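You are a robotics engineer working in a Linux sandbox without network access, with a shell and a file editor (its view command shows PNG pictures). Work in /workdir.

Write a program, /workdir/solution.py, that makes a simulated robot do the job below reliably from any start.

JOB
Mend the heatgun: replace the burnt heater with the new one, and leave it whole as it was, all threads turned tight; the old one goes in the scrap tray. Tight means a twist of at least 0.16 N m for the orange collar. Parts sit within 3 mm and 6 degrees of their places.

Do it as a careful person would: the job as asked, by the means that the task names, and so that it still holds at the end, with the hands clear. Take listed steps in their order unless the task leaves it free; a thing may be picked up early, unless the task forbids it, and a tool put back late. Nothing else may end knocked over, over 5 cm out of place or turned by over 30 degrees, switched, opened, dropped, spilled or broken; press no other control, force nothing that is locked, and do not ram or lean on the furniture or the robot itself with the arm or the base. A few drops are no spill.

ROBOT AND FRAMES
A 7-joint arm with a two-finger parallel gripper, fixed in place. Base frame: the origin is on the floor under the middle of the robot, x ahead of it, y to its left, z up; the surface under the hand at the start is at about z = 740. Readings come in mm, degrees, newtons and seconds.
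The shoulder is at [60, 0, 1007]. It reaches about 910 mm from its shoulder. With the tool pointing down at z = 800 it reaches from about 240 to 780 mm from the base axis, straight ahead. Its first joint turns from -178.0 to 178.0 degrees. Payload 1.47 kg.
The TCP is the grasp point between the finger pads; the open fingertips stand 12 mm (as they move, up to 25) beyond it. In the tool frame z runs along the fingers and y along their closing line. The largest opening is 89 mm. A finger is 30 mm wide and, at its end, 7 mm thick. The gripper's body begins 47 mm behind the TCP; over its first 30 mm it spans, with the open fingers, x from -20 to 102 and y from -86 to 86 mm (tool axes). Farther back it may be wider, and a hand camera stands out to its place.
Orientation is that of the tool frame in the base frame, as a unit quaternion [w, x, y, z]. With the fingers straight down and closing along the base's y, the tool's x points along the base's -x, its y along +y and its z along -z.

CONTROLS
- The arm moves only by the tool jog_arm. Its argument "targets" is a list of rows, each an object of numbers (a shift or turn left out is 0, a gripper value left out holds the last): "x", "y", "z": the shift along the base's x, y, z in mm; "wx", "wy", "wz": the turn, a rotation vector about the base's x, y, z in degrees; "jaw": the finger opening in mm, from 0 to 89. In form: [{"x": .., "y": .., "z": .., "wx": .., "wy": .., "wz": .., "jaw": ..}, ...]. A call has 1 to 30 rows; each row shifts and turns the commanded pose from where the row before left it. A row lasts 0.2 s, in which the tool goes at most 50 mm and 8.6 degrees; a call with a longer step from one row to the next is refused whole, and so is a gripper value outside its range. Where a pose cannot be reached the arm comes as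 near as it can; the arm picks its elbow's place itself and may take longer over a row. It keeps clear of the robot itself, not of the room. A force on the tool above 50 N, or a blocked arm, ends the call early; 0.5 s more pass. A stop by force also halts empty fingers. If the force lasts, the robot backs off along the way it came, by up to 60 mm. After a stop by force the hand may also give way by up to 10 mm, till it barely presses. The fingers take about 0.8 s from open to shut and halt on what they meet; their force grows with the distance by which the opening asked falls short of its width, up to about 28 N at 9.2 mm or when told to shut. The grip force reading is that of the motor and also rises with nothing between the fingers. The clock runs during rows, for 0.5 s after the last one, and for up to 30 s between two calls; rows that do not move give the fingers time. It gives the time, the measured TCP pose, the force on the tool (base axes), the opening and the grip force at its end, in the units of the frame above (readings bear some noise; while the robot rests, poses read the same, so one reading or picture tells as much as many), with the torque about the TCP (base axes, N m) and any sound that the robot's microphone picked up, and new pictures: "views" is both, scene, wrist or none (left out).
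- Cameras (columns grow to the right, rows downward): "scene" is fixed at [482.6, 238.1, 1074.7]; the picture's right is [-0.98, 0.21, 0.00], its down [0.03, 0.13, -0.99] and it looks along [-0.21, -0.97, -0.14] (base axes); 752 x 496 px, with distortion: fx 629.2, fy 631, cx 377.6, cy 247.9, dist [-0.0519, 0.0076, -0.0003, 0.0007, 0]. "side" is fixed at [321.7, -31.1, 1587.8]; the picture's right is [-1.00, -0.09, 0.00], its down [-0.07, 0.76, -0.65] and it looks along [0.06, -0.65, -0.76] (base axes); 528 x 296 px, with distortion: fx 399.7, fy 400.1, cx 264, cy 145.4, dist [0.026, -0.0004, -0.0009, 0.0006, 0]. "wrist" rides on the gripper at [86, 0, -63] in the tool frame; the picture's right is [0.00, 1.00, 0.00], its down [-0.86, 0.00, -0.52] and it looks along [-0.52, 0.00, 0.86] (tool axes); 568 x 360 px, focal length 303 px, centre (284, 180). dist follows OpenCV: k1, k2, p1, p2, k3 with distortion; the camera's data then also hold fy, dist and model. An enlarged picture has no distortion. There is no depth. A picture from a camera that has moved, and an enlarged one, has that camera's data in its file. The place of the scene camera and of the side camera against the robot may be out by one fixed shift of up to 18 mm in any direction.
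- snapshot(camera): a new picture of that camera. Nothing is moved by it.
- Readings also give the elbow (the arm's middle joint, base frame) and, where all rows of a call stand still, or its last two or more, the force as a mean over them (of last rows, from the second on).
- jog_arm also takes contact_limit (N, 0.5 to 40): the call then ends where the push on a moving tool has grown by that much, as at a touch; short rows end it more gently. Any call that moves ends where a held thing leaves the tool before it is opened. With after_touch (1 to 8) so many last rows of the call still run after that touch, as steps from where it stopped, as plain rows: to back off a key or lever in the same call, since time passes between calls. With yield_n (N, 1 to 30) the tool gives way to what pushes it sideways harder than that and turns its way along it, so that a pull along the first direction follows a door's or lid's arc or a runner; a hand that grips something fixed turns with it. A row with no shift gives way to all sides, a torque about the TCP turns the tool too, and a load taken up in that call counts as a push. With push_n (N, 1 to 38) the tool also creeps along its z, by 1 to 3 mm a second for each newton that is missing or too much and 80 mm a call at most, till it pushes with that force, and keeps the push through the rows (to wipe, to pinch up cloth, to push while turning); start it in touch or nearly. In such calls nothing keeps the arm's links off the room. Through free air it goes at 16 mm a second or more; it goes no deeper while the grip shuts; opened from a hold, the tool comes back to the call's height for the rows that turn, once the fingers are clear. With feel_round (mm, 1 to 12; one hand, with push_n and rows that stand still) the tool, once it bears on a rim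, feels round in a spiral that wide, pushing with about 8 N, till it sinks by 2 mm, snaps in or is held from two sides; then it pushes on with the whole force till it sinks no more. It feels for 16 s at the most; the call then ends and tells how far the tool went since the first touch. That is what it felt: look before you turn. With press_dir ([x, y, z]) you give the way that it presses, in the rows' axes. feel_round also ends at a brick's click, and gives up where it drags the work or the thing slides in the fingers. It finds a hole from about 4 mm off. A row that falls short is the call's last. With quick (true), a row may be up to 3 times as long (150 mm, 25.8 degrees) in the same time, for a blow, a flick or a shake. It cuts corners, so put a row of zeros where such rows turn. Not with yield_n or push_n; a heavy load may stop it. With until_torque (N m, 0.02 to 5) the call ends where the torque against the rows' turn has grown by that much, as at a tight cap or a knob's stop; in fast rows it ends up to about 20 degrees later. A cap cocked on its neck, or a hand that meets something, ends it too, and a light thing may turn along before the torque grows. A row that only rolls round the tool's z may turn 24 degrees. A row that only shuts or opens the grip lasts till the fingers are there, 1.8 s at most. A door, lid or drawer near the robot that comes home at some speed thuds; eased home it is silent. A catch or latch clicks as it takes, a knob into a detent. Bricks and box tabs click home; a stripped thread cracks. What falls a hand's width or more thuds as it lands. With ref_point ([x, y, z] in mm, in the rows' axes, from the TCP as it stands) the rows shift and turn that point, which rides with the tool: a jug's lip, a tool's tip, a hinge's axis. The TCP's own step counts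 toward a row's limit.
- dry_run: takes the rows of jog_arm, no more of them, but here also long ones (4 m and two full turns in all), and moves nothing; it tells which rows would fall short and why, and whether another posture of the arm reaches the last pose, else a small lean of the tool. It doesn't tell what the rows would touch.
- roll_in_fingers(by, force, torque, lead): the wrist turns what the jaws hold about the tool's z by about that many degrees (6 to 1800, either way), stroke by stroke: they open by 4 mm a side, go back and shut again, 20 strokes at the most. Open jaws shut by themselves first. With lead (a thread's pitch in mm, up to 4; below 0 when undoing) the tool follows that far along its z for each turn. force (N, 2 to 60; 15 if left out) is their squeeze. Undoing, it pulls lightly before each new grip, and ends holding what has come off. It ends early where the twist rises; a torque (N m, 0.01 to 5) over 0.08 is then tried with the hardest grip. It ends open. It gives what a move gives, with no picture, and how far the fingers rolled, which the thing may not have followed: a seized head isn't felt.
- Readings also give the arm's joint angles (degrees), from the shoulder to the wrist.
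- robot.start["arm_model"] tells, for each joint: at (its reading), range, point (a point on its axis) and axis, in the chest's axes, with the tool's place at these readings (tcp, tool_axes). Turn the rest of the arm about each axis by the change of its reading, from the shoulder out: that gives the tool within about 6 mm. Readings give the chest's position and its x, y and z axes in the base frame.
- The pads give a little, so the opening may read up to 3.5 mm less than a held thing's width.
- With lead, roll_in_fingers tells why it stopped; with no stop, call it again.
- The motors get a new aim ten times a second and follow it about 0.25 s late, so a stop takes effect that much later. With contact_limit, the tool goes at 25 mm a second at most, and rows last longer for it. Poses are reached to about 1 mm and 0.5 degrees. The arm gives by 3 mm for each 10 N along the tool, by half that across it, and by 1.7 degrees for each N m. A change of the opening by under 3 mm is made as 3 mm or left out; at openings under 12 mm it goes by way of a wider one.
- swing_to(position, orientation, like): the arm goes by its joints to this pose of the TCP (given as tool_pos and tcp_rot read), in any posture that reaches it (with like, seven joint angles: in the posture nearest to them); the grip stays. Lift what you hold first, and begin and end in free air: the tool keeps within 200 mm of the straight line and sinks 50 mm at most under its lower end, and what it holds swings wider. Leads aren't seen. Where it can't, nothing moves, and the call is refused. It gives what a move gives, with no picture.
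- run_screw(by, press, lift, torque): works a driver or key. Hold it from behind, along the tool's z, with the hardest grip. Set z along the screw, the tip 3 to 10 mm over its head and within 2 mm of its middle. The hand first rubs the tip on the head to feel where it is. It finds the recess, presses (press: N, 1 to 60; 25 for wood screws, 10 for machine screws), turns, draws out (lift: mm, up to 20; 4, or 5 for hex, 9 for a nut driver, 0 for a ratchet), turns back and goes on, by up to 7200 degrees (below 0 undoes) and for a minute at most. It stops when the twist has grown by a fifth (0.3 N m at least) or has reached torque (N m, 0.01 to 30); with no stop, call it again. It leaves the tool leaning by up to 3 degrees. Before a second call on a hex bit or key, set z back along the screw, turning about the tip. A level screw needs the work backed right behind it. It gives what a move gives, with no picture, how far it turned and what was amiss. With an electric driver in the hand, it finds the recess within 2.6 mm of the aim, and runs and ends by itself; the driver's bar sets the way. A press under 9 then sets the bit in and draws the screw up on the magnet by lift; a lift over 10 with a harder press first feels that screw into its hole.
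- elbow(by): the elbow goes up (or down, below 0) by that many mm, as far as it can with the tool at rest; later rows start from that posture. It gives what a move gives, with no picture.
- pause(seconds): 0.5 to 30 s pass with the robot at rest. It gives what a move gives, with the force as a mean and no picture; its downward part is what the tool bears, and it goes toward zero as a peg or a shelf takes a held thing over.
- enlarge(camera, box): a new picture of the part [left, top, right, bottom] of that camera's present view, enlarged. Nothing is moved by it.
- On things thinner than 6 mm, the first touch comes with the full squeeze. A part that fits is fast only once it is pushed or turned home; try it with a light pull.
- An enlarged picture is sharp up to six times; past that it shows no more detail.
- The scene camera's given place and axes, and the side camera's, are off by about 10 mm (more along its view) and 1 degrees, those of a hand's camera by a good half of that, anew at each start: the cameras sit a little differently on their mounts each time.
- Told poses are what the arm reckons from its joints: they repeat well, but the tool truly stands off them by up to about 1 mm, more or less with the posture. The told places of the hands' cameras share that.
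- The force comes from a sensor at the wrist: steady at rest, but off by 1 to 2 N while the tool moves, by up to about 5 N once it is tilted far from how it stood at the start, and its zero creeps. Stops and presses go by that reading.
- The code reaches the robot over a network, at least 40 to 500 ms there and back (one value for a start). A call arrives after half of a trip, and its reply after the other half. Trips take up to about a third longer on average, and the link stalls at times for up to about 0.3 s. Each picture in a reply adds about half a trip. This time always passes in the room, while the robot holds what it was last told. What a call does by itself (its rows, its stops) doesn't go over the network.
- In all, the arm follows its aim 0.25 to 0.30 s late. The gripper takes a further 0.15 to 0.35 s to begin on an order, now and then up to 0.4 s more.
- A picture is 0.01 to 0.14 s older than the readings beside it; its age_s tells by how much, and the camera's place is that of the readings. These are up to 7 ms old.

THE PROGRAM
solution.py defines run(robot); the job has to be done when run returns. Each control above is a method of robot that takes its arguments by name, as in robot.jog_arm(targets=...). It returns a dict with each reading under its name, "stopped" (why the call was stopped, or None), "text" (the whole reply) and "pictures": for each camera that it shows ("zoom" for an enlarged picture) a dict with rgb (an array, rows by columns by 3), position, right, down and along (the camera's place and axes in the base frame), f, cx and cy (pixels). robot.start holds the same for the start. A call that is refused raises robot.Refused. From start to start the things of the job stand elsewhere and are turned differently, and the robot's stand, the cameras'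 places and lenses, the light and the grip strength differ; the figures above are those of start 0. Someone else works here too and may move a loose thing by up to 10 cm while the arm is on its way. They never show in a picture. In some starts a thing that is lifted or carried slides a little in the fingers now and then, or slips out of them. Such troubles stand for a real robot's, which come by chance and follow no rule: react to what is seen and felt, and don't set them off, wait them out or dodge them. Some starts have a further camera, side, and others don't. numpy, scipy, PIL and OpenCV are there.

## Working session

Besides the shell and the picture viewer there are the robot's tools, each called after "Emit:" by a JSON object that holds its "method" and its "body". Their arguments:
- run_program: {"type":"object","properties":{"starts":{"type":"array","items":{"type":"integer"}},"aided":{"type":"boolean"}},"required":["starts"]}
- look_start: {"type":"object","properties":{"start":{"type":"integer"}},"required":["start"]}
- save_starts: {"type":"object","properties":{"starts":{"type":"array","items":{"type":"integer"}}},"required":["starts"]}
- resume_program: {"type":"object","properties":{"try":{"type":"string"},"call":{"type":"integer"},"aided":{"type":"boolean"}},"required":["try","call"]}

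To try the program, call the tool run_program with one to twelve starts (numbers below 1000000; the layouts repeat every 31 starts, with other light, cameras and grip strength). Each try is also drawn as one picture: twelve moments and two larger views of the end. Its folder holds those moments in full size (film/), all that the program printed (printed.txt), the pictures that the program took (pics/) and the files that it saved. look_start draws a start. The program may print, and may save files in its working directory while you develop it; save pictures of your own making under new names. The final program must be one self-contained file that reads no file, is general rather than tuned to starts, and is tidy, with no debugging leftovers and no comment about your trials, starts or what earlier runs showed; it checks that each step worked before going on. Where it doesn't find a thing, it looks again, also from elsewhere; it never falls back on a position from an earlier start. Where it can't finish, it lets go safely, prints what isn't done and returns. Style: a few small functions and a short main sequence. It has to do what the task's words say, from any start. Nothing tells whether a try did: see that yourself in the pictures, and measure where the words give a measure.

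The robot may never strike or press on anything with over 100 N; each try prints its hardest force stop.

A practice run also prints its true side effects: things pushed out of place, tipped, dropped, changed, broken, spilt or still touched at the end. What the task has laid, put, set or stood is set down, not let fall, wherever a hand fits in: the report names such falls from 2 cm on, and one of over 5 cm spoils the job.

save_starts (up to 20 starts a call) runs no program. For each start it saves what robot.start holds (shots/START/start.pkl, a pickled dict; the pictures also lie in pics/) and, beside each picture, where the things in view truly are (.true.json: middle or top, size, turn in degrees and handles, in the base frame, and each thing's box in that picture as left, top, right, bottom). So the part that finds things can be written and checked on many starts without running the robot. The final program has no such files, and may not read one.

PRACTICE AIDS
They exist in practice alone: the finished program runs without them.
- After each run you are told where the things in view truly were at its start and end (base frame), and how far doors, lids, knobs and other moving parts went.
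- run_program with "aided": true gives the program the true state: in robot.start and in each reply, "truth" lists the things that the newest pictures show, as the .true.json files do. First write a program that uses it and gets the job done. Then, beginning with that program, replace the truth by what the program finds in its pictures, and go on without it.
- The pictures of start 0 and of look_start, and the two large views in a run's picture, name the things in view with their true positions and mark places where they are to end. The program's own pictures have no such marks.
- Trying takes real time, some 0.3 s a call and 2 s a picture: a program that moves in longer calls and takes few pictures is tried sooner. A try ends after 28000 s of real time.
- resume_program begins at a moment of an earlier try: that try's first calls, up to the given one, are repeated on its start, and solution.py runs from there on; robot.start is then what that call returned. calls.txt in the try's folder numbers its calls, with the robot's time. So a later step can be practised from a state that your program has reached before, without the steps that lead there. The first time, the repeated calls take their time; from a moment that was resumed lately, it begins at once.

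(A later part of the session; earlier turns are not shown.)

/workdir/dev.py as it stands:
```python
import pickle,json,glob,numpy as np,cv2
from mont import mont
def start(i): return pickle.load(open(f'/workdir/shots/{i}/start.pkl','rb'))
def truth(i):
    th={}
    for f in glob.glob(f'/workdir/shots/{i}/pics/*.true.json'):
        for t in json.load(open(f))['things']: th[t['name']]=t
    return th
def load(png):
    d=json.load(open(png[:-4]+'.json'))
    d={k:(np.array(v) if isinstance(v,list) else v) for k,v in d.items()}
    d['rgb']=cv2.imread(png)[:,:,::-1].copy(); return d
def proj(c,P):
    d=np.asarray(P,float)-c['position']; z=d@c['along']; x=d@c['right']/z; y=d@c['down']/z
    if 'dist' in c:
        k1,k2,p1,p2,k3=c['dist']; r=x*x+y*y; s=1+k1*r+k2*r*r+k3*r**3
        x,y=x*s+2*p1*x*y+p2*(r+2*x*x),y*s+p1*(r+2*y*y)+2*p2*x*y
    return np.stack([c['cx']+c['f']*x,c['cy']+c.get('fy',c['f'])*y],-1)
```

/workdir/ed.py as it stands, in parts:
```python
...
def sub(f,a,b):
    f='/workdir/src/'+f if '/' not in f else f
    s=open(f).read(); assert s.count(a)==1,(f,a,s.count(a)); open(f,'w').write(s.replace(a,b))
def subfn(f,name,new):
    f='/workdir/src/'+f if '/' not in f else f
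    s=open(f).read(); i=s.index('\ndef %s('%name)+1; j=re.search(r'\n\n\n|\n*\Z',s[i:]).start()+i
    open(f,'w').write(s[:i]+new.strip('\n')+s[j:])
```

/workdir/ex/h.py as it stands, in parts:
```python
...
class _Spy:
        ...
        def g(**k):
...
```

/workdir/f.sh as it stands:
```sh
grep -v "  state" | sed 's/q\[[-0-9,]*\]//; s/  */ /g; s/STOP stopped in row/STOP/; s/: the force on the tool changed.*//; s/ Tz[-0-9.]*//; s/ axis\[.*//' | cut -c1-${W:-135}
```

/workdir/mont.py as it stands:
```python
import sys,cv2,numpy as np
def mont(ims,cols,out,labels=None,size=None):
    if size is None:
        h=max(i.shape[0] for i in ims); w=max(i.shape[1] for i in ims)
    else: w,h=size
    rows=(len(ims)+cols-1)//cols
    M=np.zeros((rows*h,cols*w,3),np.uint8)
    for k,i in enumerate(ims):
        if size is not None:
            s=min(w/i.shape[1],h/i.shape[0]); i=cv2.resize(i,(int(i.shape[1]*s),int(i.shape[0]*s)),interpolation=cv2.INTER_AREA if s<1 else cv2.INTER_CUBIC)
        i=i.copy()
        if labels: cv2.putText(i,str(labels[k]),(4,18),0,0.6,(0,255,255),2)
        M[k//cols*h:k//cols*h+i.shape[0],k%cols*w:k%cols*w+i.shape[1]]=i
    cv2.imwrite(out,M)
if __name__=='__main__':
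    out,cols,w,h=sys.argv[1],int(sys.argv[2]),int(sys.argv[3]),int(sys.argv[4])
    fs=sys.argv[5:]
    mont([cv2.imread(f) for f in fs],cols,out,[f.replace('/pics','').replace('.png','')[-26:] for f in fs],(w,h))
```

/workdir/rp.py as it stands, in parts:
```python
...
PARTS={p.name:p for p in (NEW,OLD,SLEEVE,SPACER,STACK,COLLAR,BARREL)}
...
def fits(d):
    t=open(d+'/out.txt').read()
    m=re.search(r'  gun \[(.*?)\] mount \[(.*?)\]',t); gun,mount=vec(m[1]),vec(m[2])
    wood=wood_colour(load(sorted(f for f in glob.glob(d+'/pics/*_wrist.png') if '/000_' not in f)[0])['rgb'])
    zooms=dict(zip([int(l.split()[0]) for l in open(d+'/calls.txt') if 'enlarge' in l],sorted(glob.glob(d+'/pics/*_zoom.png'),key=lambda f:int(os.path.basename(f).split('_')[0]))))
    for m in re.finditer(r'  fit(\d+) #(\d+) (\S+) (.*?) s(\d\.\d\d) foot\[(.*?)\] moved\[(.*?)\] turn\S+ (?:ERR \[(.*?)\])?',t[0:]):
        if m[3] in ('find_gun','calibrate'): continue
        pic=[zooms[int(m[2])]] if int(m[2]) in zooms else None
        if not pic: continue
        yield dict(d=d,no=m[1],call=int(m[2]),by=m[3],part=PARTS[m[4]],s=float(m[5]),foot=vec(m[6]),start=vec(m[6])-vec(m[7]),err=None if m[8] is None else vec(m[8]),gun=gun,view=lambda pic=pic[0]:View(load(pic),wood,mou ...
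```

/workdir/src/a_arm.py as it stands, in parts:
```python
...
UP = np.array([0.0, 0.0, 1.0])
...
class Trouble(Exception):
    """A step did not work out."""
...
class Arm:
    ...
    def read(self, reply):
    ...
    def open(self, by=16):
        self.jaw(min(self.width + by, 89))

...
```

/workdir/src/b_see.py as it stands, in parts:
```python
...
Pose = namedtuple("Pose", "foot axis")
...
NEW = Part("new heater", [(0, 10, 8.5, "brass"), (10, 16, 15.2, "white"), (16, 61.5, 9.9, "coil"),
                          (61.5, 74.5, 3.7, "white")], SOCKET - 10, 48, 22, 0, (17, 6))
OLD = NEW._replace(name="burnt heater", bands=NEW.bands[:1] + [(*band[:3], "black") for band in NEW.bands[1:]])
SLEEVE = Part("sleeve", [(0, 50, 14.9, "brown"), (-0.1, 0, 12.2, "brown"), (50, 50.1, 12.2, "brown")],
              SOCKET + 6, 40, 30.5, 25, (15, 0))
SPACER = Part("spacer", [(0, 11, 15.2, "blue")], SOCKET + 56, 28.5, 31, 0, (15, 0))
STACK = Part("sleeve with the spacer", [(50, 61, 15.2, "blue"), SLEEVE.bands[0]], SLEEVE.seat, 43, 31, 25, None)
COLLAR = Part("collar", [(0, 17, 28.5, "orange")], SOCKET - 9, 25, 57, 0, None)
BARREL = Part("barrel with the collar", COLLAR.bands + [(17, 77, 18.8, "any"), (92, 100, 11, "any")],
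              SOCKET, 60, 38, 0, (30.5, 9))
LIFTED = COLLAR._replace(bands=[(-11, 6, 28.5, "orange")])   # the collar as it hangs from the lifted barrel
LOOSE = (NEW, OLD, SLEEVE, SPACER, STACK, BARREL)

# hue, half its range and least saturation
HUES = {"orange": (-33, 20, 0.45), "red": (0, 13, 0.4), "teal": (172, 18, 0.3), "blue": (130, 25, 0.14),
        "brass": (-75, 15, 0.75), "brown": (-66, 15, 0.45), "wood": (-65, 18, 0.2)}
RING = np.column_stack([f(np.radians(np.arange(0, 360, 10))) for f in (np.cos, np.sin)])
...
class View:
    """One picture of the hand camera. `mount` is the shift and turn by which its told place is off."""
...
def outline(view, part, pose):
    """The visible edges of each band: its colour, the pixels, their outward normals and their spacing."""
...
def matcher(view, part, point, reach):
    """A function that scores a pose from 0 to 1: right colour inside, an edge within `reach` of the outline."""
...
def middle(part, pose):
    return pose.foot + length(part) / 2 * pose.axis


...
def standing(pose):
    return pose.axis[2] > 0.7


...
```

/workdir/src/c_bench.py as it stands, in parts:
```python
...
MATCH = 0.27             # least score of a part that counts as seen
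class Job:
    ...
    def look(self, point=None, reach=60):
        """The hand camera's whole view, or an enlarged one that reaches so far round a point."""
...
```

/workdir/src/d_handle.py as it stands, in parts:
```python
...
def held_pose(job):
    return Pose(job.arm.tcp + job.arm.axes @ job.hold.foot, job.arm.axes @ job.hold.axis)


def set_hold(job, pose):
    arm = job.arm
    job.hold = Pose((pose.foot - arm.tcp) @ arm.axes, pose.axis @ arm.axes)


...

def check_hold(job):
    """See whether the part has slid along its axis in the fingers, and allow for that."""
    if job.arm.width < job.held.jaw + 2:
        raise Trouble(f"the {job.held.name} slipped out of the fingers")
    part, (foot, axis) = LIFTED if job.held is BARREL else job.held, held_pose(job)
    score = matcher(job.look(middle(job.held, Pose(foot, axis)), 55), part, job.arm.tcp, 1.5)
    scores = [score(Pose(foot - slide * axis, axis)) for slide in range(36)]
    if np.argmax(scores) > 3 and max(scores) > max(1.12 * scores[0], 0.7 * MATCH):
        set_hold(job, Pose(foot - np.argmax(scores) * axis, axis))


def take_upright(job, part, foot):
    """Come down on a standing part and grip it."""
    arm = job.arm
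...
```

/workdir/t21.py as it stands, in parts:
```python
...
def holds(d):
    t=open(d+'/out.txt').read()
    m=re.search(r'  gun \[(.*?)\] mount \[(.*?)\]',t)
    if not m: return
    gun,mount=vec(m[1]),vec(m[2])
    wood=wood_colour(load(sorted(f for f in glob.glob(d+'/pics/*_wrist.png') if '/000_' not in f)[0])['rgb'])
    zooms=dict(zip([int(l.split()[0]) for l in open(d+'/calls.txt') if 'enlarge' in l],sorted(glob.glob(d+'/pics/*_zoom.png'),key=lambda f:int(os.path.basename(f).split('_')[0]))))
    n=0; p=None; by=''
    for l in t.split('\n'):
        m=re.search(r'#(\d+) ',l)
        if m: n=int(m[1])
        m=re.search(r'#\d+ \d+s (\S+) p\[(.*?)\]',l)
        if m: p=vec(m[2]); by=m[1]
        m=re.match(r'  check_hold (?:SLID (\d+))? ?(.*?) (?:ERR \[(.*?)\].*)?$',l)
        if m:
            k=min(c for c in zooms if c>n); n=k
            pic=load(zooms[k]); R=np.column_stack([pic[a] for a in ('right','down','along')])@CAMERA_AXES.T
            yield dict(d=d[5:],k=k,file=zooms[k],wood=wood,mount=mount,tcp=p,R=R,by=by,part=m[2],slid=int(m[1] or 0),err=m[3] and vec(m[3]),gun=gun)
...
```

```bash
cd /workdir && cat > t22.py <<'E'
from rp import *
import pickle,collections
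from multiprocessing import Pool
H=pickle.load(open('holds.pkl','rb'))
cases=[]
for i,h in enumerate(H):
    part=PARTS[h['part']]; lean=np.degrees(np.arccos(min(1,-h['R'][2,2])))
    if part is OLD: continue
    if part is NEW:
        if h['by']=='bring<over_gun':
            if H[i-1]['slid']: continue
            foot=h['gun']+12*UP; kind='side' if lean>40 else 'top'
            cases.append((kind,h,part,foot)); cases.append((kind+'1',H[i-1],part,H[i-1]['tcp']+foot-h['tcp']))
    else:
        cases.append(('top',h,part,h['tcp']-(part.grip+h['slid'])*UP))
S=np.arange(-30,36)
def curve(c):
    kind,h,part,foot=c
    v=View(load(h['file']),h['wood'],h['mount'])
    score=matcher(v,HELD.get(part.name,part),h['tcp'],1.5)
    return np.array([score(Pose(foot-s*UP,UP)) for s in S])
if __name__=='__main__':
    exec(open('/tmp/var.py').read())
    cs=[c for c in cases if len(sys.argv)<2 or c[2].name.startswith(sys.argv[1])]
    C=Pool(2).map(curve,cs); g=collections.defaultdict(list)
    for c,k in zip(cs,C):
        near=abs(S)<=3; g[c[0],c[2].name].append((k[near].max()/max(k[~near].max(),1e-3),k[near].max(),S[k.argmax()],k[S==0][0],c[1]['file'][5:]))
    for key,rs in sorted(g.items()):
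        rs.sort(); print(key,len(rs),'median ratio %.2f score %.2f minscore %.2f'%(*np.median([r[:2] for r in rs],axis=0),min(r[1] for r in rs)),'argmax',sorted(collections.Counter(int(r[2]) for r in rs).items()))
        for r in rs[:3]: print('    %.2f %.2f %d at0 %.2f %s'%r)
    pickle.dump((cs,C),open('/tmp/curves.pkl','wb'))
E
echo "HELD={BARREL.name:LIFTED}" > /tmp/var.py; python3 t22.py
```

```text
('side', 'new heater') 16 median ratio 1.06 score 0.36 minscore 0.22 argmax [(-5, 1), (-1, 1), (0, 4), (1, 4), (2, 5), (3, 1)]
    0.78 0.22 -5 at0 0.16 030_start1017/pics/487_zoom.png
    1.01 0.36 3 at0 0.34 027_start1/pics/283_zoom.png
    1.02 0.36 2 at0 0.35 028_start20/pics/276_zoom.png
('side1', 'new heater') 16 median ratio 1.05 score 0.33 minscore 0.30 argmax [(-1, 1), (0, 4), (1, 3), (2, 6), (3, 1), (17, 1)]
    0.96 0.30 17 at0 0.30 030_start1017/pics/485_zoom.png
    1.02 0.32 3 at0 0.30 027_start1/pics/281_zoom.png
    1.02 0.33 2 at0 0.31 030_start34/pics/284_zoom.png
('top', 'barrel with the collar') 63 median ratio 1.01 score 0.46 minscore 0.00 argmax [(-30, 1), (-12, 1), (-11, 1), (-2, 3), (-1, 3), (0, 12), (1, 13), (2, 6), (3, 6), (4, 5), (5, 1), (20, 1), (25, 1), (35, 9)]
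    0.00 0.00 -30 at0 0.00 030_start1003/pics/395_zoom.png
    0.00 0.00 35 at0 0.00 027_start10/pics/390_zoom.png
    0.00 0.00 35 at0 0.00 028_start14/pics/397_zoom.png
('top', 'new heater') 14 median ratio 0.51 score 0.22 minscore 0.19 argmax [(16, 2), (17, 2), (18, 6), (19, 3), (20, 1)]
    0.47 0.19 17 at0 0.17 030_start2011/pics/349_zoom.png
    0.48 0.20 18 at0 0.18 028_start23/pics/301_zoom.png
    0.49 0.21 18 at0 0.19 027_start2/pics/284_zoom.png
('top', 'sleeve with the spacer') 59 median ratio 1.28 score 0.50 minscore 0.00 argmax [(-30, 9), (-29, 3), (-26, 1), (-21, 1), (-2, 1), (-1, 3), (0, 21), (1, 17), (2, 2), (3, 1)]
    0.00 0.00 -30 at0 0.00 027_start11/pics/367_zoom.png
    0.00 0.00 -30 at0 0.00 027_start2/pics/342_zoom.png
    0.00 0.00 -30 at0 0.00 028_start17/pics/351_zoom.png
('top1', 'new heater') 14 median ratio 0.67 score 0.16 minscore 0.00 argmax [(-9, 1), (-1, 2), (0, 1), (11, 1), (24, 1), (27, 1), (35, 7)]
    0.05 0.00 35 at0 0.00 028_start23/pics/283_zoom.png
    0.29 0.08 11 at0 0.05 030_start50/pics/267_zoom.png
    0.54 0.14 35 at0 0.13 030_start1010/pics/288_zoom.png
```

```bash
cd /workdir && cat > t23.py <<'E'
from t22 import *
exec(open('/tmp/var.py').read())
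fs=[]
for a in sys.argv[1:]:
    for c in cases:
        if a in c[1]['file']:
            kind,h,part,foot=c; v=View(load(h['file']),h['wood'],h['mount']); im=v.picture['rgb'][:,:,::-1].copy()
            for col,p,n,s in outline(v,HELD.get(part.name,part),Pose(foot,UP)):
                for q in p[::2]: cv2.circle(im,(int(round(q[0]*16)),int(round(q[1]*16))),12,(0,255,0),-1,cv2.LINE_AA,4)
            n='v/h_%s_%s.jpg'%(h['d'][-4:],h['k']); cv2.imwrite(n,im); fs.append(n); print(a,kind,h['by'],h['tcp'],foot,v.picture['position'])
os.system('python3 mont.py v/m1.png 3 568 360 '+' '.join(fs))
E
python3 t23.py 030_start1003/pics/395 027_start11/pics/367 030_start2011/pics/349 028_start23/pics/283 030_start1017/pics/487 027_start1/pics/283
```

```text
030_start1003/pics/395 top travel<bring [ 503.7  446.9 1044.6] [503.7 446.9 984.6] [561.2 504.8 998.3]
027_start11/pics/367 top travel<bring [ 503.6  447.4 1028.6] [503.6 447.4 985.6] [ 560.1  502.8 1039.8]
030_start2011/pics/349 top bring<over_gun [ 609.7 -183.9  884.7] [ 627.8 -189.9  840. ] [ 697.8 -214.4 1040.3]
028_start23/pics/283 top1 travel<bring [ 42.  568.9 942.6] [ 41.7 588.2 897.8] [ 42.  582.2 988.7]
030_start1017/pics/487 side bring<over_gun [186.3 609.7 885.4] [189.9 628.1 840. ] [181.3 583.4 988.8]
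027_start1/pics/283 side bring<over_gun [ 370.8 -561.3  884.1] [ 379.7 -578.   840. ] [ 357.3 -539.2  987.9]
```

View /workdir/v/m1.png

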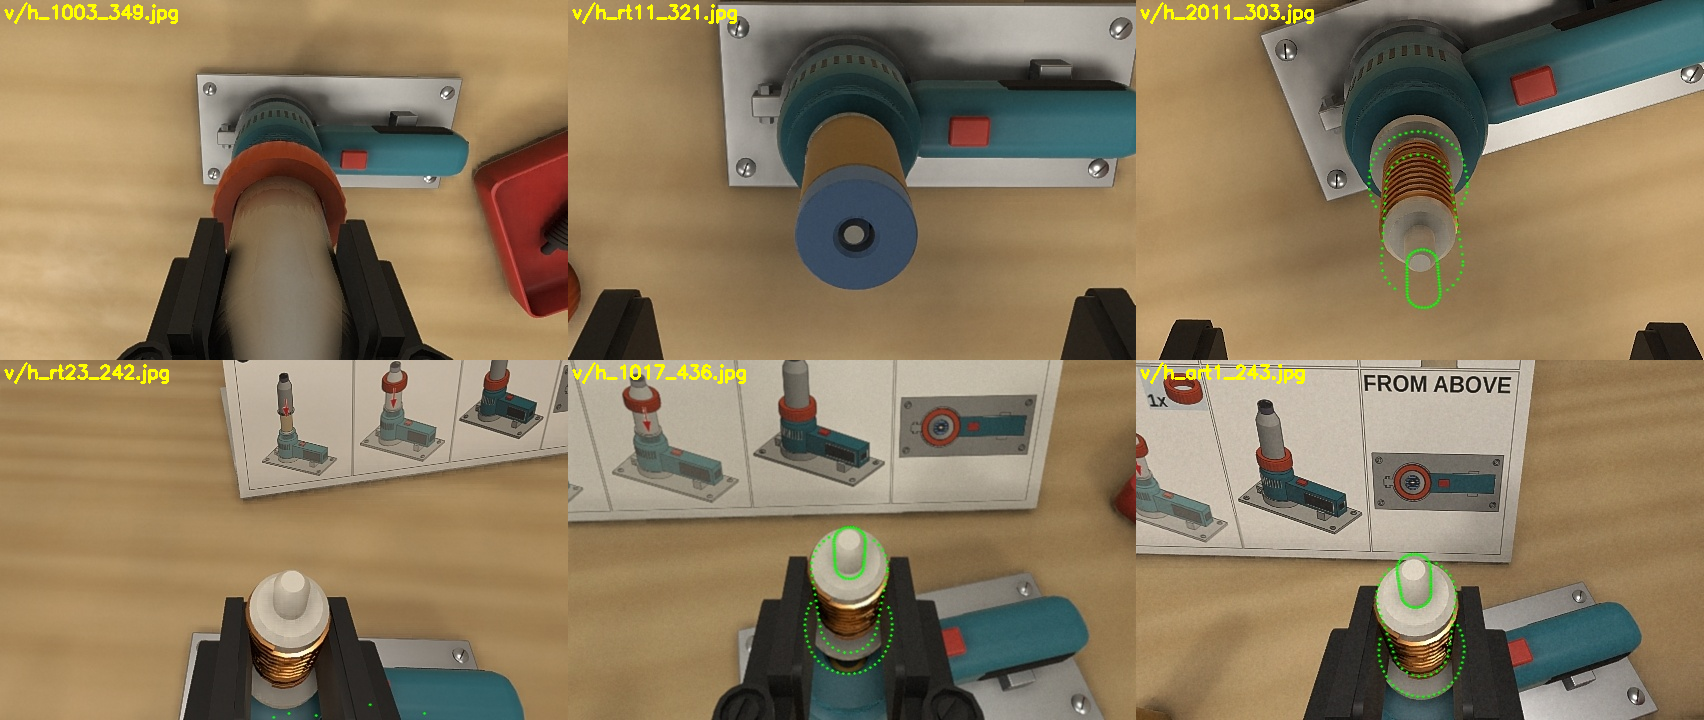

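```bash
cd /workdir && python3 - <<'E'
import sys; sys.path.insert(0,'/workdir'); from ed import *
sub('t21.py',"n=0; p=None; by=''","n=0; p=None; by=''; ref=0")
sub('t21.py',"""        if m: n=int(m[1])
""","""        ref+='REFUSED' in l
        if m: n=int(m[1])-ref
""")
sub('rp.py',"pic=[zooms[int(m[2])]] if int(m[2]) in zooms else None","k=int(m[2])-t[:m.start()].count('REFUSED'); pic=[zooms[k]] if k in zooms else None")
E
python3 t21.py 2>&1 | cut -c1-600 | head -2; python3 t22.py
```

```text
runs/024_start4 FileNotFoundError(2, 'No such file or directory')
Counter({('barrel with the collar', 'travel<bring', 10): 59, ('sleeve with the spacer', 'travel<bring', 10): 59, ('new heater', 'travel<bring', 70): 31, ('burnt heater', 'travel<bring', 60): 24, ('new heater', 'bring<over_gun', 70): 17, ('new heater', 'bring<over_gun', 10): 14, ('new heater', 'travel<bring', 0): 13, ('new heater', 'travel<bring', 30): 7, ('new heater', 'travel<bring', 20): 7, ('new heater', 'travel<bring', 10): 7, ('barrel with the collar', 'feel_down<put_on', 10): 4, ('burnt heater', 'travel<bring', 40): 3, ('burnt heater', 'travel<bring', 50): 2, ('new heater', 'travel<bring
('side', 'new heater') 16 median ratio 1.06 score 0.36 minscore 0.22 argmax [(-5, 1), (-1, 1), (0, 4), (1, 4), (2, 5), (3, 1)]
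    0.78 0.22 -5 at0 0.16 030_start1017/pics/487_zoom.png
    1.01 0.36 3 at0 0.34 027_start1/pics/283_zoom.png
    1.02 0.36 2 at0 0.35 028_start20/pics/276_zoom.png
('side1', 'new heater') 16 median ratio 1.05 score 0.33 minscore 0.30 argmax [(-1, 1), (0, 4), (1, 3), (2, 6), (3, 1), (17, 1)]
    0.96 0.30 17 at0 0.30 030_start1017/pics/485_zoom.png
    1.02 0.32 3 at0 0.30 027_start1/pics/281_zoom.png
    1.02 0.33 2 at0 0.31 030_start34/pics/284_zoom.png
('top', 'barrel with the collar') 63 median ratio 1.01 score 0.46 minscore 0.00 argmax [(-30, 1), (-12, 1), (-11, 1), (-2, 3), (-1, 3), (0, 12), (1, 13), (2, 6), (3, 6), (4, 5), (5, 1), (20, 1), (25, 1), (35, 9)]
    0.00 0.00 -30 at0 0.00 030_start1003/pics/395_zoom.png
    0.00 0.00 35 at0 0.00 027_start10/pics/390_zoom.png
    0.00 0.00 35 at0 0.00 028_start14/pics/397_zoom.png
('top', 'new heater') 14 median ratio 0.51 score 0.22 minscore 0.19 argmax [(16, 2), (17, 2), (18, 6), (19, 3), (20, 1)]
    0.47 0.19 17 at0 0.17 030_start2011/pics/349_zoom.png
    0.48 0.20 18 at0 0.18 028_start23/pics/301_zoom.png
    0.49 0.21 18 at0 0.19 027_start2/pics/284_zoom.png
('top', 'sleeve with the spacer') 59 median ratio 1.28 score 0.50 minscore 0.00 argmax [(-30, 9), (-29, 3), (-26, 1), (-21, 1), (-2, 1), (-1, 3), (0, 21), (1, 17), (2, 2), (3, 1)]
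    0.00 0.00 -30 at0 0.00 027_start11/pics/367_zoom.png
    0.00 0.00 -30 at0 0.00 027_start2/pics/342_zoom.png
    0.00 0.00 -30 at0 0.00 028_start17/pics/351_zoom.png
('top1', 'new heater') 14 median ratio 0.67 score 0.16 minscore 0.00 argmax [(-9, 1), (-1, 2), (0, 1), (11, 1), (24, 1), (27, 1), (35, 7)]
    0.05 0.00 35 at0 0.00 028_start23/pics/283_zoom.png
    0.29 0.08 11 at0 0.05 030_start50/pics/267_zoom.png
    0.54 0.14 35 at0 0.13 030_start1010/pics/288_zoom.pngTraceback (most recent call last):
  File "<stdin>", line 2, in <module>
  File "/workdir/ed.py", line 4, in sub
    s=open(f).read(); assert s.count(a)==1,(f,a,s.count(a)); open(f,'w').write(s.replace(a,b))
      ~~~~^^^
FileNotFoundError: [Errno 2] No such file or directory: '/workdir/src/t21.py'
```

```bash
cd /workdir && cat ed.py; python3 - <<'E'
import sys; sys.path.insert(0,'/workdir'); from ed import *
sub('../t21.py',"n=0; p=None; by=''","n=0; p=None; by=''; ref=0")
sub('../t21.py',"""        if m: n=int(m[1])
""","""        ref+='REFUSED' in l
        if m: n=int(m[1])-ref
""")
sub('../rp.py',"pic=[zooms[int(m[2])]] if int(m[2]) in zooms else None","k=int(m[2])-t[:m.start()].count('REFUSED'); pic=[zooms[k]] if k in zooms else None")
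E
python3 t21.py 2>&1 | cut -c1-600 | head -2; python3 t22.py
```

```text
import re
def sub(f,a,b):
    f='/workdir/src/'+f if '/' not in f else f
    s=open(f).read(); assert s.count(a)==1,(f,a,s.count(a)); open(f,'w').write(s.replace(a,b))
def subfn(f,name,new):
    f='/workdir/src/'+f if '/' not in f else f
    s=open(f).read(); i=s.index('\ndef %s('%name)+1; j=re.search(r'\n\n\n|\n*\Z',s[i:]).start()+i
    open(f,'w').write(s[:i]+new.strip('\n')+s[j:])
runs/024_start4 FileNotFoundError(2, 'No such file or directory')
Counter({('barrel with the collar', 'travel<bring', 10): 59, ('sleeve with the spacer', 'travel<bring', 10): 59, ('new heater', 'travel<bring', 70): 31, ('burnt heater', 'travel<bring', 60): 24, ('new heater', 'bring<over_gun', 70): 17, ('new heater', 'bring<over_gun', 10): 14, ('new heater', 'travel<bring', 0): 13, ('new heater', 'travel<bring', 30): 7, ('new heater', 'travel<bring', 20): 7, ('new heater', 'travel<bring', 10): 7, ('barrel with the collar', 'feel_down<put_on', 10): 4, ('burnt heater', 'travel<bring', 40): 3, ('burnt heater', 'travel<bring', 50): 2, ('new heater', 'travel<bring
('side', 'new heater') 16 median ratio 1.06 score 0.36 minscore 0.22 argmax [(-5, 1), (-1, 1), (0, 4), (1, 4), (2, 5), (3, 1)]
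    0.78 0.22 -5 at0 0.16 030_start1017/pics/487_zoom.png
    1.01 0.36 3 at0 0.34 027_start1/pics/283_zoom.png
    1.02 0.36 2 at0 0.35 028_start20/pics/276_zoom.png
('side1', 'new heater') 16 median ratio 1.05 score 0.33 minscore 0.30 argmax [(-1, 1), (0, 4), (1, 3), (2, 6), (3, 1), (17, 1)]
    0.96 0.30 17 at0 0.30 030_start1017/pics/485_zoom.png
    1.02 0.32 3 at0 0.30 027_start1/pics/281_zoom.png
    1.02 0.33 2 at0 0.31 030_start34/pics/284_zoom.png
('top', 'barrel with the collar') 63 median ratio 1.01 score 0.46 minscore 0.00 argmax [(-30, 1), (-12, 1), (-11, 1), (-2, 3), (-1, 3), (0, 12), (1, 13), (2, 6), (3, 6), (4, 5), (5, 1), (20, 1), (25, 1), (35, 9)]
    0.00 0.00 -30 at0 0.00 030_start1003/pics/395_zoom.png
    0.00 0.00 35 at0 0.00 027_start10/pics/390_zoom.png
    0.00 0.00 35 at0 0.00 028_start14/pics/397_zoom.png
('top', 'new heater') 14 median ratio 0.51 score 0.22 minscore 0.19 argmax [(16, 2), (17, 2), (18, 6), (19, 3), (20, 1)]
    0.47 0.19 17 at0 0.17 030_start2011/pics/349_zoom.png
    0.48 0.20 18 at0 0.18 028_start23/pics/301_zoom.png
    0.49 0.21 18 at0 0.19 027_start2/pics/284_zoom.png
('top', 'sleeve with the spacer') 59 median ratio 1.28 score 0.50 minscore 0.00 argmax [(-30, 9), (-29, 3), (-26, 1), (-21, 1), (-2, 1), (-1, 3), (0, 21), (1, 17), (2, 2), (3, 1)]
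    0.00 0.00 -30 at0 0.00 027_start11/pics/367_zoom.png
    0.00 0.00 -30 at0 0.00 027_start2/pics/342_zoom.png
    0.00 0.00 -30 at0 0.00 028_start17/pics/351_zoom.png
('top1', 'new heater') 14 median ratio 0.67 score 0.16 minscore 0.00 argmax [(-9, 1), (-1, 2), (0, 1), (11, 1), (24, 1), (27, 1), (35, 7)]
    0.05 0.00 35 at0 0.00 028_start23/pics/283_zoom.png
    0.29 0.08 11 at0 0.05 030_start50/pics/267_zoom.png
    0.54 0.14 35 at0 0.13 030_start1010/pics/288_zoom.pngTraceback (most recent call last):
  File "<stdin>", line 2, in <module>
  File "/workdir/ed.py", line 4, in sub
    s=open(f).read(); assert s.count(a)==1,(f,a,s.count(a)); open(f,'w').write(s.replace(a,b))
      ~~~~^^^
FileNotFoundError: [Errno 2] No such file or directory: '../t21.py'
```

```bash
cd /workdir && python3 - <<'E' && python3 t21.py 2>&1 | cut -c1-600 | head -2 && python3 t22.py
import sys; sys.path.insert(0,'/workdir'); from ed import *
sub('./t21.py',"n=0; p=None; by=''","n=0; p=None; by=''; ref=0")
sub('./t21.py',"""        if m: n=int(m[1])
""","""        ref+='REFUSED' in l
        if m: n=int(m[1])-ref
""")
sub('./rp.py',"pic=[zooms[int(m[2])]] if int(m[2]) in zooms else None","k=int(m[2])-t[:m.start()].count('REFUSED'); pic=[zooms[k]] if k in zooms else None")
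E
```

```text
runs/024_start4 FileNotFoundError(2, 'No such file or directory')
Counter({('barrel with the collar', 'travel<bring', 10): 59, ('sleeve with the spacer', 'travel<bring', 10): 59, ('new heater', 'travel<bring', 70): 31, ('new heater', 'bring<over_gun', 70): 31, ('burnt heater', 'travel<bring', 60): 25, ('new heater', 'travel<bring', 0): 14, ('new heater', 'travel<bring', 30): 7, ('new heater', 'travel<bring', 10): 7, ('new heater', 'travel<bring', 20): 6, ('barrel with the collar', 'feel_down<put_on', 10): 4, ('burnt heater', 'travel<bring', 40): 3, ('burnt heater', 'travel<bring', 50): 2, ('new heater', 'travel<bring', 50): 1, ('new heater', 'travel<bring', 
('side', 'new heater') 30 median ratio 1.06 score 0.36 minscore 0.22 argmax [(-5, 1), (-1, 1), (0, 7), (1, 10), (2, 10), (3, 1)]
    0.78 0.22 -5 at0 0.16 030_start1017/pics/487_zoom.png
    1.01 0.36 3 at0 0.34 027_start1/pics/283_zoom.png
    1.02 0.36 2 at0 0.35 028_start20/pics/276_zoom.png
('side1', 'new heater') 30 median ratio 1.07 score 0.34 minscore 0.30 argmax [(-1, 1), (0, 9), (1, 8), (2, 9), (3, 2), (17, 1)]
    0.96 0.30 17 at0 0.30 030_start1017/pics/485_zoom.png
    1.00 0.34 3 at0 0.31 027_start2/pics/262_zoom.png
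    1.02 0.32 3 at0 0.30 027_start1/pics/281_zoom.png
('top', 'barrel with the collar') 63 median ratio 1.02 score 0.48 minscore 0.39 argmax [(-2, 3), (-1, 4), (0, 15), (1, 16), (2, 7), (3, 9), (4, 7), (5, 1), (7, 1)]
    0.97 0.48 7 at0 0.45 028_start18/pics/373_zoom.png
    0.99 0.50 5 at0 0.47 030_start34/pics/377_zoom.png
    1.00 0.47 4 at0 0.45 030_start34/pics/165_zoom.png
('top', 'sleeve with the spacer') 59 median ratio 1.30 score 0.51 minscore 0.42 argmax [(-2, 1), (-1, 4), (0, 28), (1, 23), (2, 2), (3, 1)]
    1.01 0.50 3 at0 0.42 027_start9/pics/345_zoom.png
    1.06 0.50 -2 at0 0.45 027_start12/pics/182_zoom.png
    1.10 0.50 2 at0 0.47 027_start2/pics/181_zoom.png
```

```bash
cd /workdir && for b in "[(58,61.5,9.9,'white'),(61.5,74.5,3.7,'white')]" "[(56,61.5,9.9,'white')]" "[(60,61.5,9.9,'white')]" "[(10,16,15.2,'white'),(16,57,10.5,'any'),(57,61.5,9.9,'white'),(61.5,74.5,3.7,'white')]" "[(16,57,10.5,'any'),(57,61.5,9.9,'white'),(61.5,74.5,3.7,'white')]"; do echo "HELD={BARREL.name:LIFTED,NEW.name:NEW._replace(bands=$b)}" > /tmp/var.py; echo "$b"; python3 t22.py new | grep -v "^    .* at0.*XX"; done
```

```text
[(58,61.5,9.9,'white'),(61.5,74.5,3.7,'white')]
('side', 'new heater') 30 median ratio 1.25 score 0.54 minscore 0.50 argmax [(-1, 10), (0, 13), (1, 5), (2, 1), (3, 1)]
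    1.02 0.52 3 at0 0.48 027_start1/pics/283_zoom.png
    1.09 0.53 2 at0 0.51 028_start20/pics/276_zoom.png
    1.10 0.55 1 at0 0.54 030_start2011/pics/331_zoom.png
('side1', 'new heater') 30 median ratio 1.22 score 0.54 minscore 0.50 argmax [(-2, 5), (-1, 5), (0, 11), (1, 7), (2, 2)]
    1.03 0.54 2 at0 0.50 027_start1/pics/281_zoom.png
    1.07 0.55 2 at0 0.51 027_start2/pics/262_zoom.png
    1.08 0.54 -2 at0 0.51 030_start1017/pics/485_zoom.png
[(56,61.5,9.9,'white')]
('side', 'new heater') 30 median ratio 1.14 score 0.64 minscore 0.58 argmax [(-3, 4), (-2, 10), (-1, 11), (0, 4), (2, 1)]
    1.02 0.68 -3 at0 0.58 030_start50/pics/267_zoom.png
    1.02 0.67 -3 at0 0.60 030_start1017/pics/487_zoom.png
    1.03 0.62 -3 at0 0.51 030_start2000/pics/283_zoom.png
('side1', 'new heater') 30 median ratio 1.14 score 0.64 minscore 0.58 argmax [(-3, 8), (-2, 6), (-1, 11), (0, 3), (1, 2)]
    1.00 0.67 -3 at0 0.58 030_start1017/pics/485_zoom.png
    1.00 0.60 -3 at0 0.47 028_start16/pics/278_zoom.png
    1.01 0.62 -3 at0 0.47 030_start2000/pics/281_zoom.png
[(60,61.5,9.9,'white')]
('side', 'new heater') 30 median ratio 1.15 score 0.66 minscore 0.58 argmax [(-2, 1), (-1, 10), (0, 12), (1, 3), (2, 3), (3, 1)]
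    1.01 0.63 3 at0 0.58 027_start1/pics/283_zoom.png
    1.03 0.58 2 at0 0.56 027_start12/pics/285_zoom.png
    1.05 0.67 2 at0 0.65 030_start2011/pics/331_zoom.png
('side1', 'new heater') 30 median ratio 1.13 score 0.66 minscore 0.59 argmax [(-2, 4), (-1, 6), (0, 10), (1, 7), (2, 2), (3, 1)]
    1.02 0.65 3 at0 0.61 027_start1/pics/281_zoom.png
    1.03 0.59 2 at0 0.56 027_start12/pics/282_zoom.png
    1.06 0.65 2 at0 0.63 027_start2/pics/262_zoom.png
[(10,16,15.2,'white'),(16,57,10.5,'any'),(57,61.5,9.9,'white'),(61.5,74.5,3.7,'white')]
('side', 'new heater') 30 median ratio 1.11 score 0.54 minscore 0.41 argmax [(-2, 4), (-1, 10), (0, 11), (1, 4), (3, 1)]
    1.01 0.52 3 at0 0.50 027_start1/pics/283_zoom.png
    1.03 0.45 -2 at0 0.44 030_start1017/pics/554_zoom.png
    1.06 0.53 1 at0 0.53 030_start2011/pics/331_zoom.png
('side1', 'new heater') 30 median ratio 1.12 score 0.50 minscore 0.42 argmax [(-2, 6), (-1, 9), (0, 9), (1, 4), (2, 1), (3, 1)]
    1.01 0.49 3 at0 0.47 027_start1/pics/281_zoom.png
    1.03 0.42 -2 at0 0.40 030_start1017/pics/485_zoom.png
    1.04 0.49 -2 at0 0.46 028_start16/pics/278_zoom.png
[(16,57,10.5,'any'),(57,61.5,9.9,'white'),(61.5,74.5,3.7,'white')]
('side', 'new heater') 30 median ratio 1.12 score 0.60 minscore 0.53 argmax [(-2, 4), (-1, 11), (0, 10), (1, 4), (2, 1)]
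    1.02 0.59 2 at0 0.56 027_start1/pics/283_zoom.png
    1.07 0.60 -2 at0 0.57 028_start19/pics/250_zoom.png
    1.07 0.60 -2 at0 0.57 030_start2000/pics/283_zoom.png
('side1', 'new heater') 30 median ratio 1.12 score 0.60 minscore 0.53 argmax [(-2, 6), (-1, 11), (0, 8), (1, 3), (2, 2)]
    1.03 0.60 2 at0 0.58 027_start1/pics/281_zoom.png
    1.03 0.53 -2 at0 0.51 030_start1017/pics/485_zoom.png
    1.04 0.58 -2 at0 0.53 028_start16/pics/278_zoom.png
```

```bash
cd /workdir && python3 - <<'E'
import sys; sys.path.insert(0,'/workdir'); from ed import *
sub('b_see.py','''LIFTED = COLLAR._replace(bands=[(-11, 6, 28.5, "orange")])   # the collar as it hangs from the lifted barrel
LOOSE = (NEW, OLD, SLEEVE, SPACER, STACK, BARREL)
''','''LOOSE = (NEW, OLD, SLEEVE, SPACER, STACK, BARREL)
# what shows of a part between the fingers: the collar as it hangs from the barrel, the heater's cap and tip
IN_HAND = {BARREL.name: BARREL._replace(bands=[(-11, 6, 28.5, "orange")]),
           NEW.name: NEW._replace(bands=[(58, 61.5, 9.9, "white"), NEW.bands[-1]])}
''')
subfn('d_handle.py','check_hold','''
def check_hold(job):
    """See that the part is still held; if it is upright and has slid down in the fingers, allow for that."""
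    part, pose = job.held, held_pose(job)
    if job.arm.width < part.jaw + 2:
        raise Trouble(f"the {part.name} slipped out of the fingers")
    if standing(pose):
        score = matcher(job.look(middle(part, pose), 55), IN_HAND.get(part.name, part), job.arm.tcp, 1.5)
        slid = [Pose(pose.foot - slide * pose.axis, pose.axis) for slide in range(36)]
        scores = [score(pose) for pose in slid]
        if np.argmax(scores) > 3 and max(scores) > max(1.12 * scores[0], MATCH):
            set_hold(job, slid[np.argmax(scores)])
''')
E
for s in 1024 2011; do echo == $s; grep -n -B16 -A22 "does not come off" runs/030_start$s/out.txt | grep -v "  state" | sed 's/q\[[-0-9,]*\]//; s/  */ /g; s/STOP stopped in row/STOP/; s/ axis\[.*//' | cut -c1-190; done
```

```text
== 1024
123- #121 242s jaw<leave_collar p[ 377.2 -577.5 843. ] F[-0.5 0.6 0.2] Tz-0.06 w73.2 
124- #122 244s stroke<leave_collar p[ 376.2 -572.3 841.8] F[-0.2 0.4 -0.1] Tz-0.01 w73.2 
125- #123 247s leave_collar<unscrew_collar p[ 338. -501.1 894.4] F[-0.3 0.7 0.2] Tz-0.01 w73.7 
126- #124 249s rise<travel p[ 318.4 -467.1 951.6] F[-0.3 0.5 0.2] Tz0.00 w73.2 
127- #125 250s rise<travel p[ 318.4 -466.8 1015.6] F[ 0.1 1. -0.1] Tz-0.08 w73.2 
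128- #126 253s swing<cross p[ 380.1 -578.4 1015.1] F[-0.6 0.5 0.5] Tz0.01 w73.2 
129- #127 255s travel<outermost p[ 380.1 -578.5 963. ] F[-0.5 0.4 0.5] Tz0.01 w70.3 
130- fit013 #128 <genexpr> collar s0.51 foot[ 380.1 -577.5 819. ] moved[-0.4 0.8 0. ] turn0.0
131- outermost ('barrel with the collar', array([0., 0., 0.]))
132- #129 256s take_upright<take_off p[ 380.2 -578.2 963. ] F[-0.6 0.2 0.2] Tz0.01 w55.7 
133- #130 260s take_upright<take_off p[ 380.1 -578.4 887.5] F[-0.2 0.2 0.6] Tz0.01 w55.7 
134- #131 261s settle<take_upright p[ 380.1 -578.4 888.2] F[-0.1 0.6 0.6] Tz0.00 w55.7 
135- #132 263s jaw<close_on p[ 380.4 -578.2 888.4] F[-0.4 0.5 0.6] Tz0.00 w37.2 
136- #133 265s lift_off<take_off p[ 380.1 -577.2 893.6] F[-0.6 1.4 -1.9] Tz0.01 w37.2 STOP 5: the force on the tool changed by as much as was asked; the commanded pose now lies on the ro 
137- #134 266s lower<lift_off p[ 380.1 -577.2 893.6] F[-0.9 1.7 -0.2] Tz0.00 w37.2 STOP 2: the force on the tool changed by as much as was asked; the commanded pose now lies on the ro 
138- #135 268s jaw<open p[ 380.8 -578.3 893.7] F[-0.4 0.7 0.5] Tz0.00 w53.5 
139:TROUBLE Trouble the barrel with the collar does not come off
140- #136 270s jaw<open p[ 380.8 -578.3 893.6] F[-0.6 0.5 0.5] Tz0.01 w69.6 
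141- #137 271s rise<free_hand p[ 380.3 -578.1 963.5] F[-0.1 0.4 0.3] Tz0.00 w69.6 
142- #138 273s rise<free_hand p[ 380.4 -578.2 1014.3] F[-0.2 0.5 0.4] Tz0.00 w69.1 
143-STEP take the collar, the barrel, the spacer and the sleeve off call 138 t 272.6
144- #139 274s travel<outermost p[ 381.7 -579.9 963.6] F[-0.5 0.3 0.4] Tz0.01 w69.6 
145- fit014 #140 <genexpr> collar s0.51 foot[ 380.1 -577.5 819. ] moved[-0.4 0.8 0. ] turn0.0
146- outermost ('barrel with the collar', array([0., 0., 0.]))
147- #141 276s rise<travel p[ 381.2 -579.3 1015.2] F[0.1 0.2 0.3] Tz-0.01 w69.6 
148- #142 277s rise<travel p[ 381.3 -579.2 1015.2] F[-0.1 0.6 0.1] Tz0.00 w69.6 
149- #143 280s swing<cross p[ 337.3 -500.7 1015.5] F[0.3 0.7 0.5] Tz-0.08 w69.6 
150- #144 281s travel<reach_collar p[ 338.2 -501.9 893.9] F[-0.2 0.4 0.2] Tz0.00 w73.7 
151- #145 286s reach_collar<unscrew_collar p[ 376.8 -571.5 841.2] F[-0.6 0.4 -0.1] Tz0.04 w73.7 
152- #146 288s stroke<unscrew_collar p[ 382. -572.1 842.2] F[0.1 0.8 0.5] Tz0.04 w73.7 
153- #147 290s jaw<grip_collar p[ 382.4 -571.2 841.8] F[0.5 0.4 0.5] Tz-0.02 w57.6 
154- #148 293s stroke<unscrew_collar p[ 378.7 -577.9 842.8] F[ 7.7 -3.5 1. ] Tz-0.91 w57.6 
155- #149 294s holds_fast<unscrew_collar p[ 376.3 -576.5 846.3] F[ 3.1 -2.2 0.5] Tz-0.01 w57.6 
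156- #150 296s holds_fast<unscrew_collar p[ 376.2 -576.8 845.2] F[ 3.9 -0.9 3. ] Tz-0.11 w57.6 
157- #151 298s jaw<unscrew_collar p[ 376.3 -576.9 845.3] F[-0.5 0.7 0.3] Tz-0.07 w73.7 
158- #152 301s stroke<unscrew_collar p[ 382.3 -571.3 841.7] F[0.6 0.5 0.8] Tz-0.05 w73.7 
159- #153 303s jaw<grip_collar p[ 382.2 -571.1 841.5] F[0.1 0.9 0.3] Tz0.02 w56.9 
160- #154 306s stroke<unscrew_collar p[ 373.2 -576.5 841.9] F[-0.4 1.1 0. ] Tz-0.06 w56.9 
161- #155 308s jaw<leave_collar p[ 373.2 -576.4 841.9] F[-0.5 0.5 0.3] Tz-0.04 w73.9 
== 2011
124- #123 240s stroke<unscrew_collar p[ 621.3 -193.1 841.7] F[ 0.5 -0.3 0.4] Tz-0.13 w56.7 
125- #124 242s jaw<leave_collar p[ 621.2 -193. 841.9] F[0.4 0.8 0.8] Tz-0.11 w73.9 
126- #125 244s stroke<leave_collar p[ 620.5 -186.8 841.4] F[1.7 0.8 1.1] Tz-0.20 w73.9 
127- #126 247s leave_collar<unscrew_collar p[ 543.7 -161.7 894.4] F[1.8 0.8 1.1] Tz-0.22 w73.9 
128- #127 248s rise<travel p[ 506.9 -149.5 951.8] F[1.7 0.7 1. ] Tz-0.19 w73.9 
129- #128 250s rise<travel p[ 507.1 -149.2 1015.5] F[1.4 0.9 1.2] Tz-0.21 w73.9 
130- #129 253s swing<cross p[ 628.2 -189.4 1014.7] F[0. 0.2 0.5] Tz-0.01 w73.9 
131- #130 254s travel<outermost p[ 627.9 -189.7 963.6] F[-0.2 0.2 0.5] Tz-0.02 w69.9 
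132- fit013 #131 <genexpr> collar s0.51 foot[ 626.6 -189. 819. ] moved[-1.2 0.9 0. ] turn0.0
133- outermost ('barrel with the collar', array([0., 0., 0.]))
134- #132 256s take_upright<take_off p[ 627.7 -189.8 963.5] F[0. 0.1 0.3] Tz-0.01 w56.1 
135- #133 260s take_upright<take_off p[ 627.9 -189.8 888.3] F[-0.1 0.1 0.3] Tz-0.01 w56.1 
136- #134 262s jaw<close_on p[ 627.9 -189.8 888.3] F[-0.1 0. 0.5] Tz-0.01 w37.6 
137- #135 265s lift_off<take_off p[ 627.7 -189.6 921.3] F[ 0.2 0. -1.4] Tz-0.01 w37.6 STOP 10: the force on the tool changed by as much as was asked; the commanded pose now lies on the r 
138- #136 267s lower<lift_off p[ 628.3 -189.9 915.2] F[-0.5 0.3 0.7] Tz-0.02 w37.6 STOP 4: the force on the tool changed by as much as was asked; the commanded pose now lies on the ro 
139- #137 268s jaw<open p[ 628.3 -189.9 915.2] F[-0.3 0.2 0.5] Tz-0.01 w54.0 
140:TROUBLE Trouble the barrel with the collar does not come off
141- #138 270s jaw<open p[ 628.3 -189.9 915.2] F[0. 0.2 0.3] Tz-0.02 w69.5 
142- #139 272s rise<free_hand p[ 628.2 -190. 984.8] F[0. 0.2 0.3] Tz-0.01 w69.5 
143- #140 273s rise<free_hand p[ 628.1 -189.8 1015.1] F[ 0.2 -0.1 0.2] Tz-0.01 w69.9 
144-STEP take the collar, the barrel, the spacer and the sleeve off call 140 t 273.1
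145- #141 274s travel<outermost p[ 627.3 -189.7 961.9] F[0.2 0.1 0.4] Tz-0.01 w69.5 
146- fit014 #142 <genexpr> collar s0.51 foot[ 626.7 -189.9 819. ] moved[-1.1 -0. 0. ] turn0.0
147- outermost ('barrel with the collar', array([0., 0., 0.]))
148- #143 276s rise<travel p[ 627.7 -190. 1015.1] F[0.2 0.5 0.3] Tz-0.02 w69.9 
149- #144 277s rise<travel p[ 627.6 -189.9 1014.6] F[0.1 0.2 0.5] Tz-0.02 w69.5 
150- #145 280s swing<cross p[ 524.8 -155. 1015.2] F[1.3 0.9 1. ] Tz-0.20 w69.9 
151- #146 282s travel<reach_collar p[ 544.4 -162. 893.7] F[1.6 1. 1.1] Tz-0.21 w73.9 
152- #147 287s reach_collar<unscrew_collar p[ 621.2 -187.6 841.7] F[1.1 0.8 0.8] Tz-0.16 w73.5 
153- #148 289s stroke<unscrew_collar p[ 624.1 -183.1 841.7] F[2. 0.8 0.6] Tz-0.31 w73.5 
154- #149 291s jaw<grip_collar p[ 624.4 -182.7 841.9] F[2.4 0.8 0.8] Tz-0.34 w56.7 
155- #150 295s stroke<unscrew_collar p[ 624.6 -192. 844. ] F[6.1 2.5 2.7] Tz-0.78 w57.1 
156- #151 296s holds_fast<unscrew_collar p[ 624. -191.9 846. ] F[2.2 0.6 0.8] Tz-0.15 w57.1 
157- #152 297s holds_fast<unscrew_collar p[ 622.5 -192.1 846.8] F[ 3.2 1.3 -0.7] Tz-0.14 w57.1 
158- #153 299s holds_fast<unscrew_collar p[ 622.4 -192.3 846.5] F[1.1 2. 6.3] Tz-0.12 w57.1 
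159- #154 301s jaw<unscrew_collar p[ 622.5 -192.3 846.5] F[0.3 0.7 0.5] Tz-0.11 w74.3 
160- #155 305s stroke<unscrew_collar p[ 624.5 -183.5 841.7] F[2.3 1. 0.8] Tz-0.35 w74.3 
161- #156 307s jaw<grip_collar p[ 624.7 -183.4 841.9] F[2.3 0.7 1.1] Tz-0.33 w57.1 
162- #157 311s stroke<unscrew_collar p[ 621. -193.4 842.1] F[0.4 0.2 0.5] Tz-0.12 w57.1 
```

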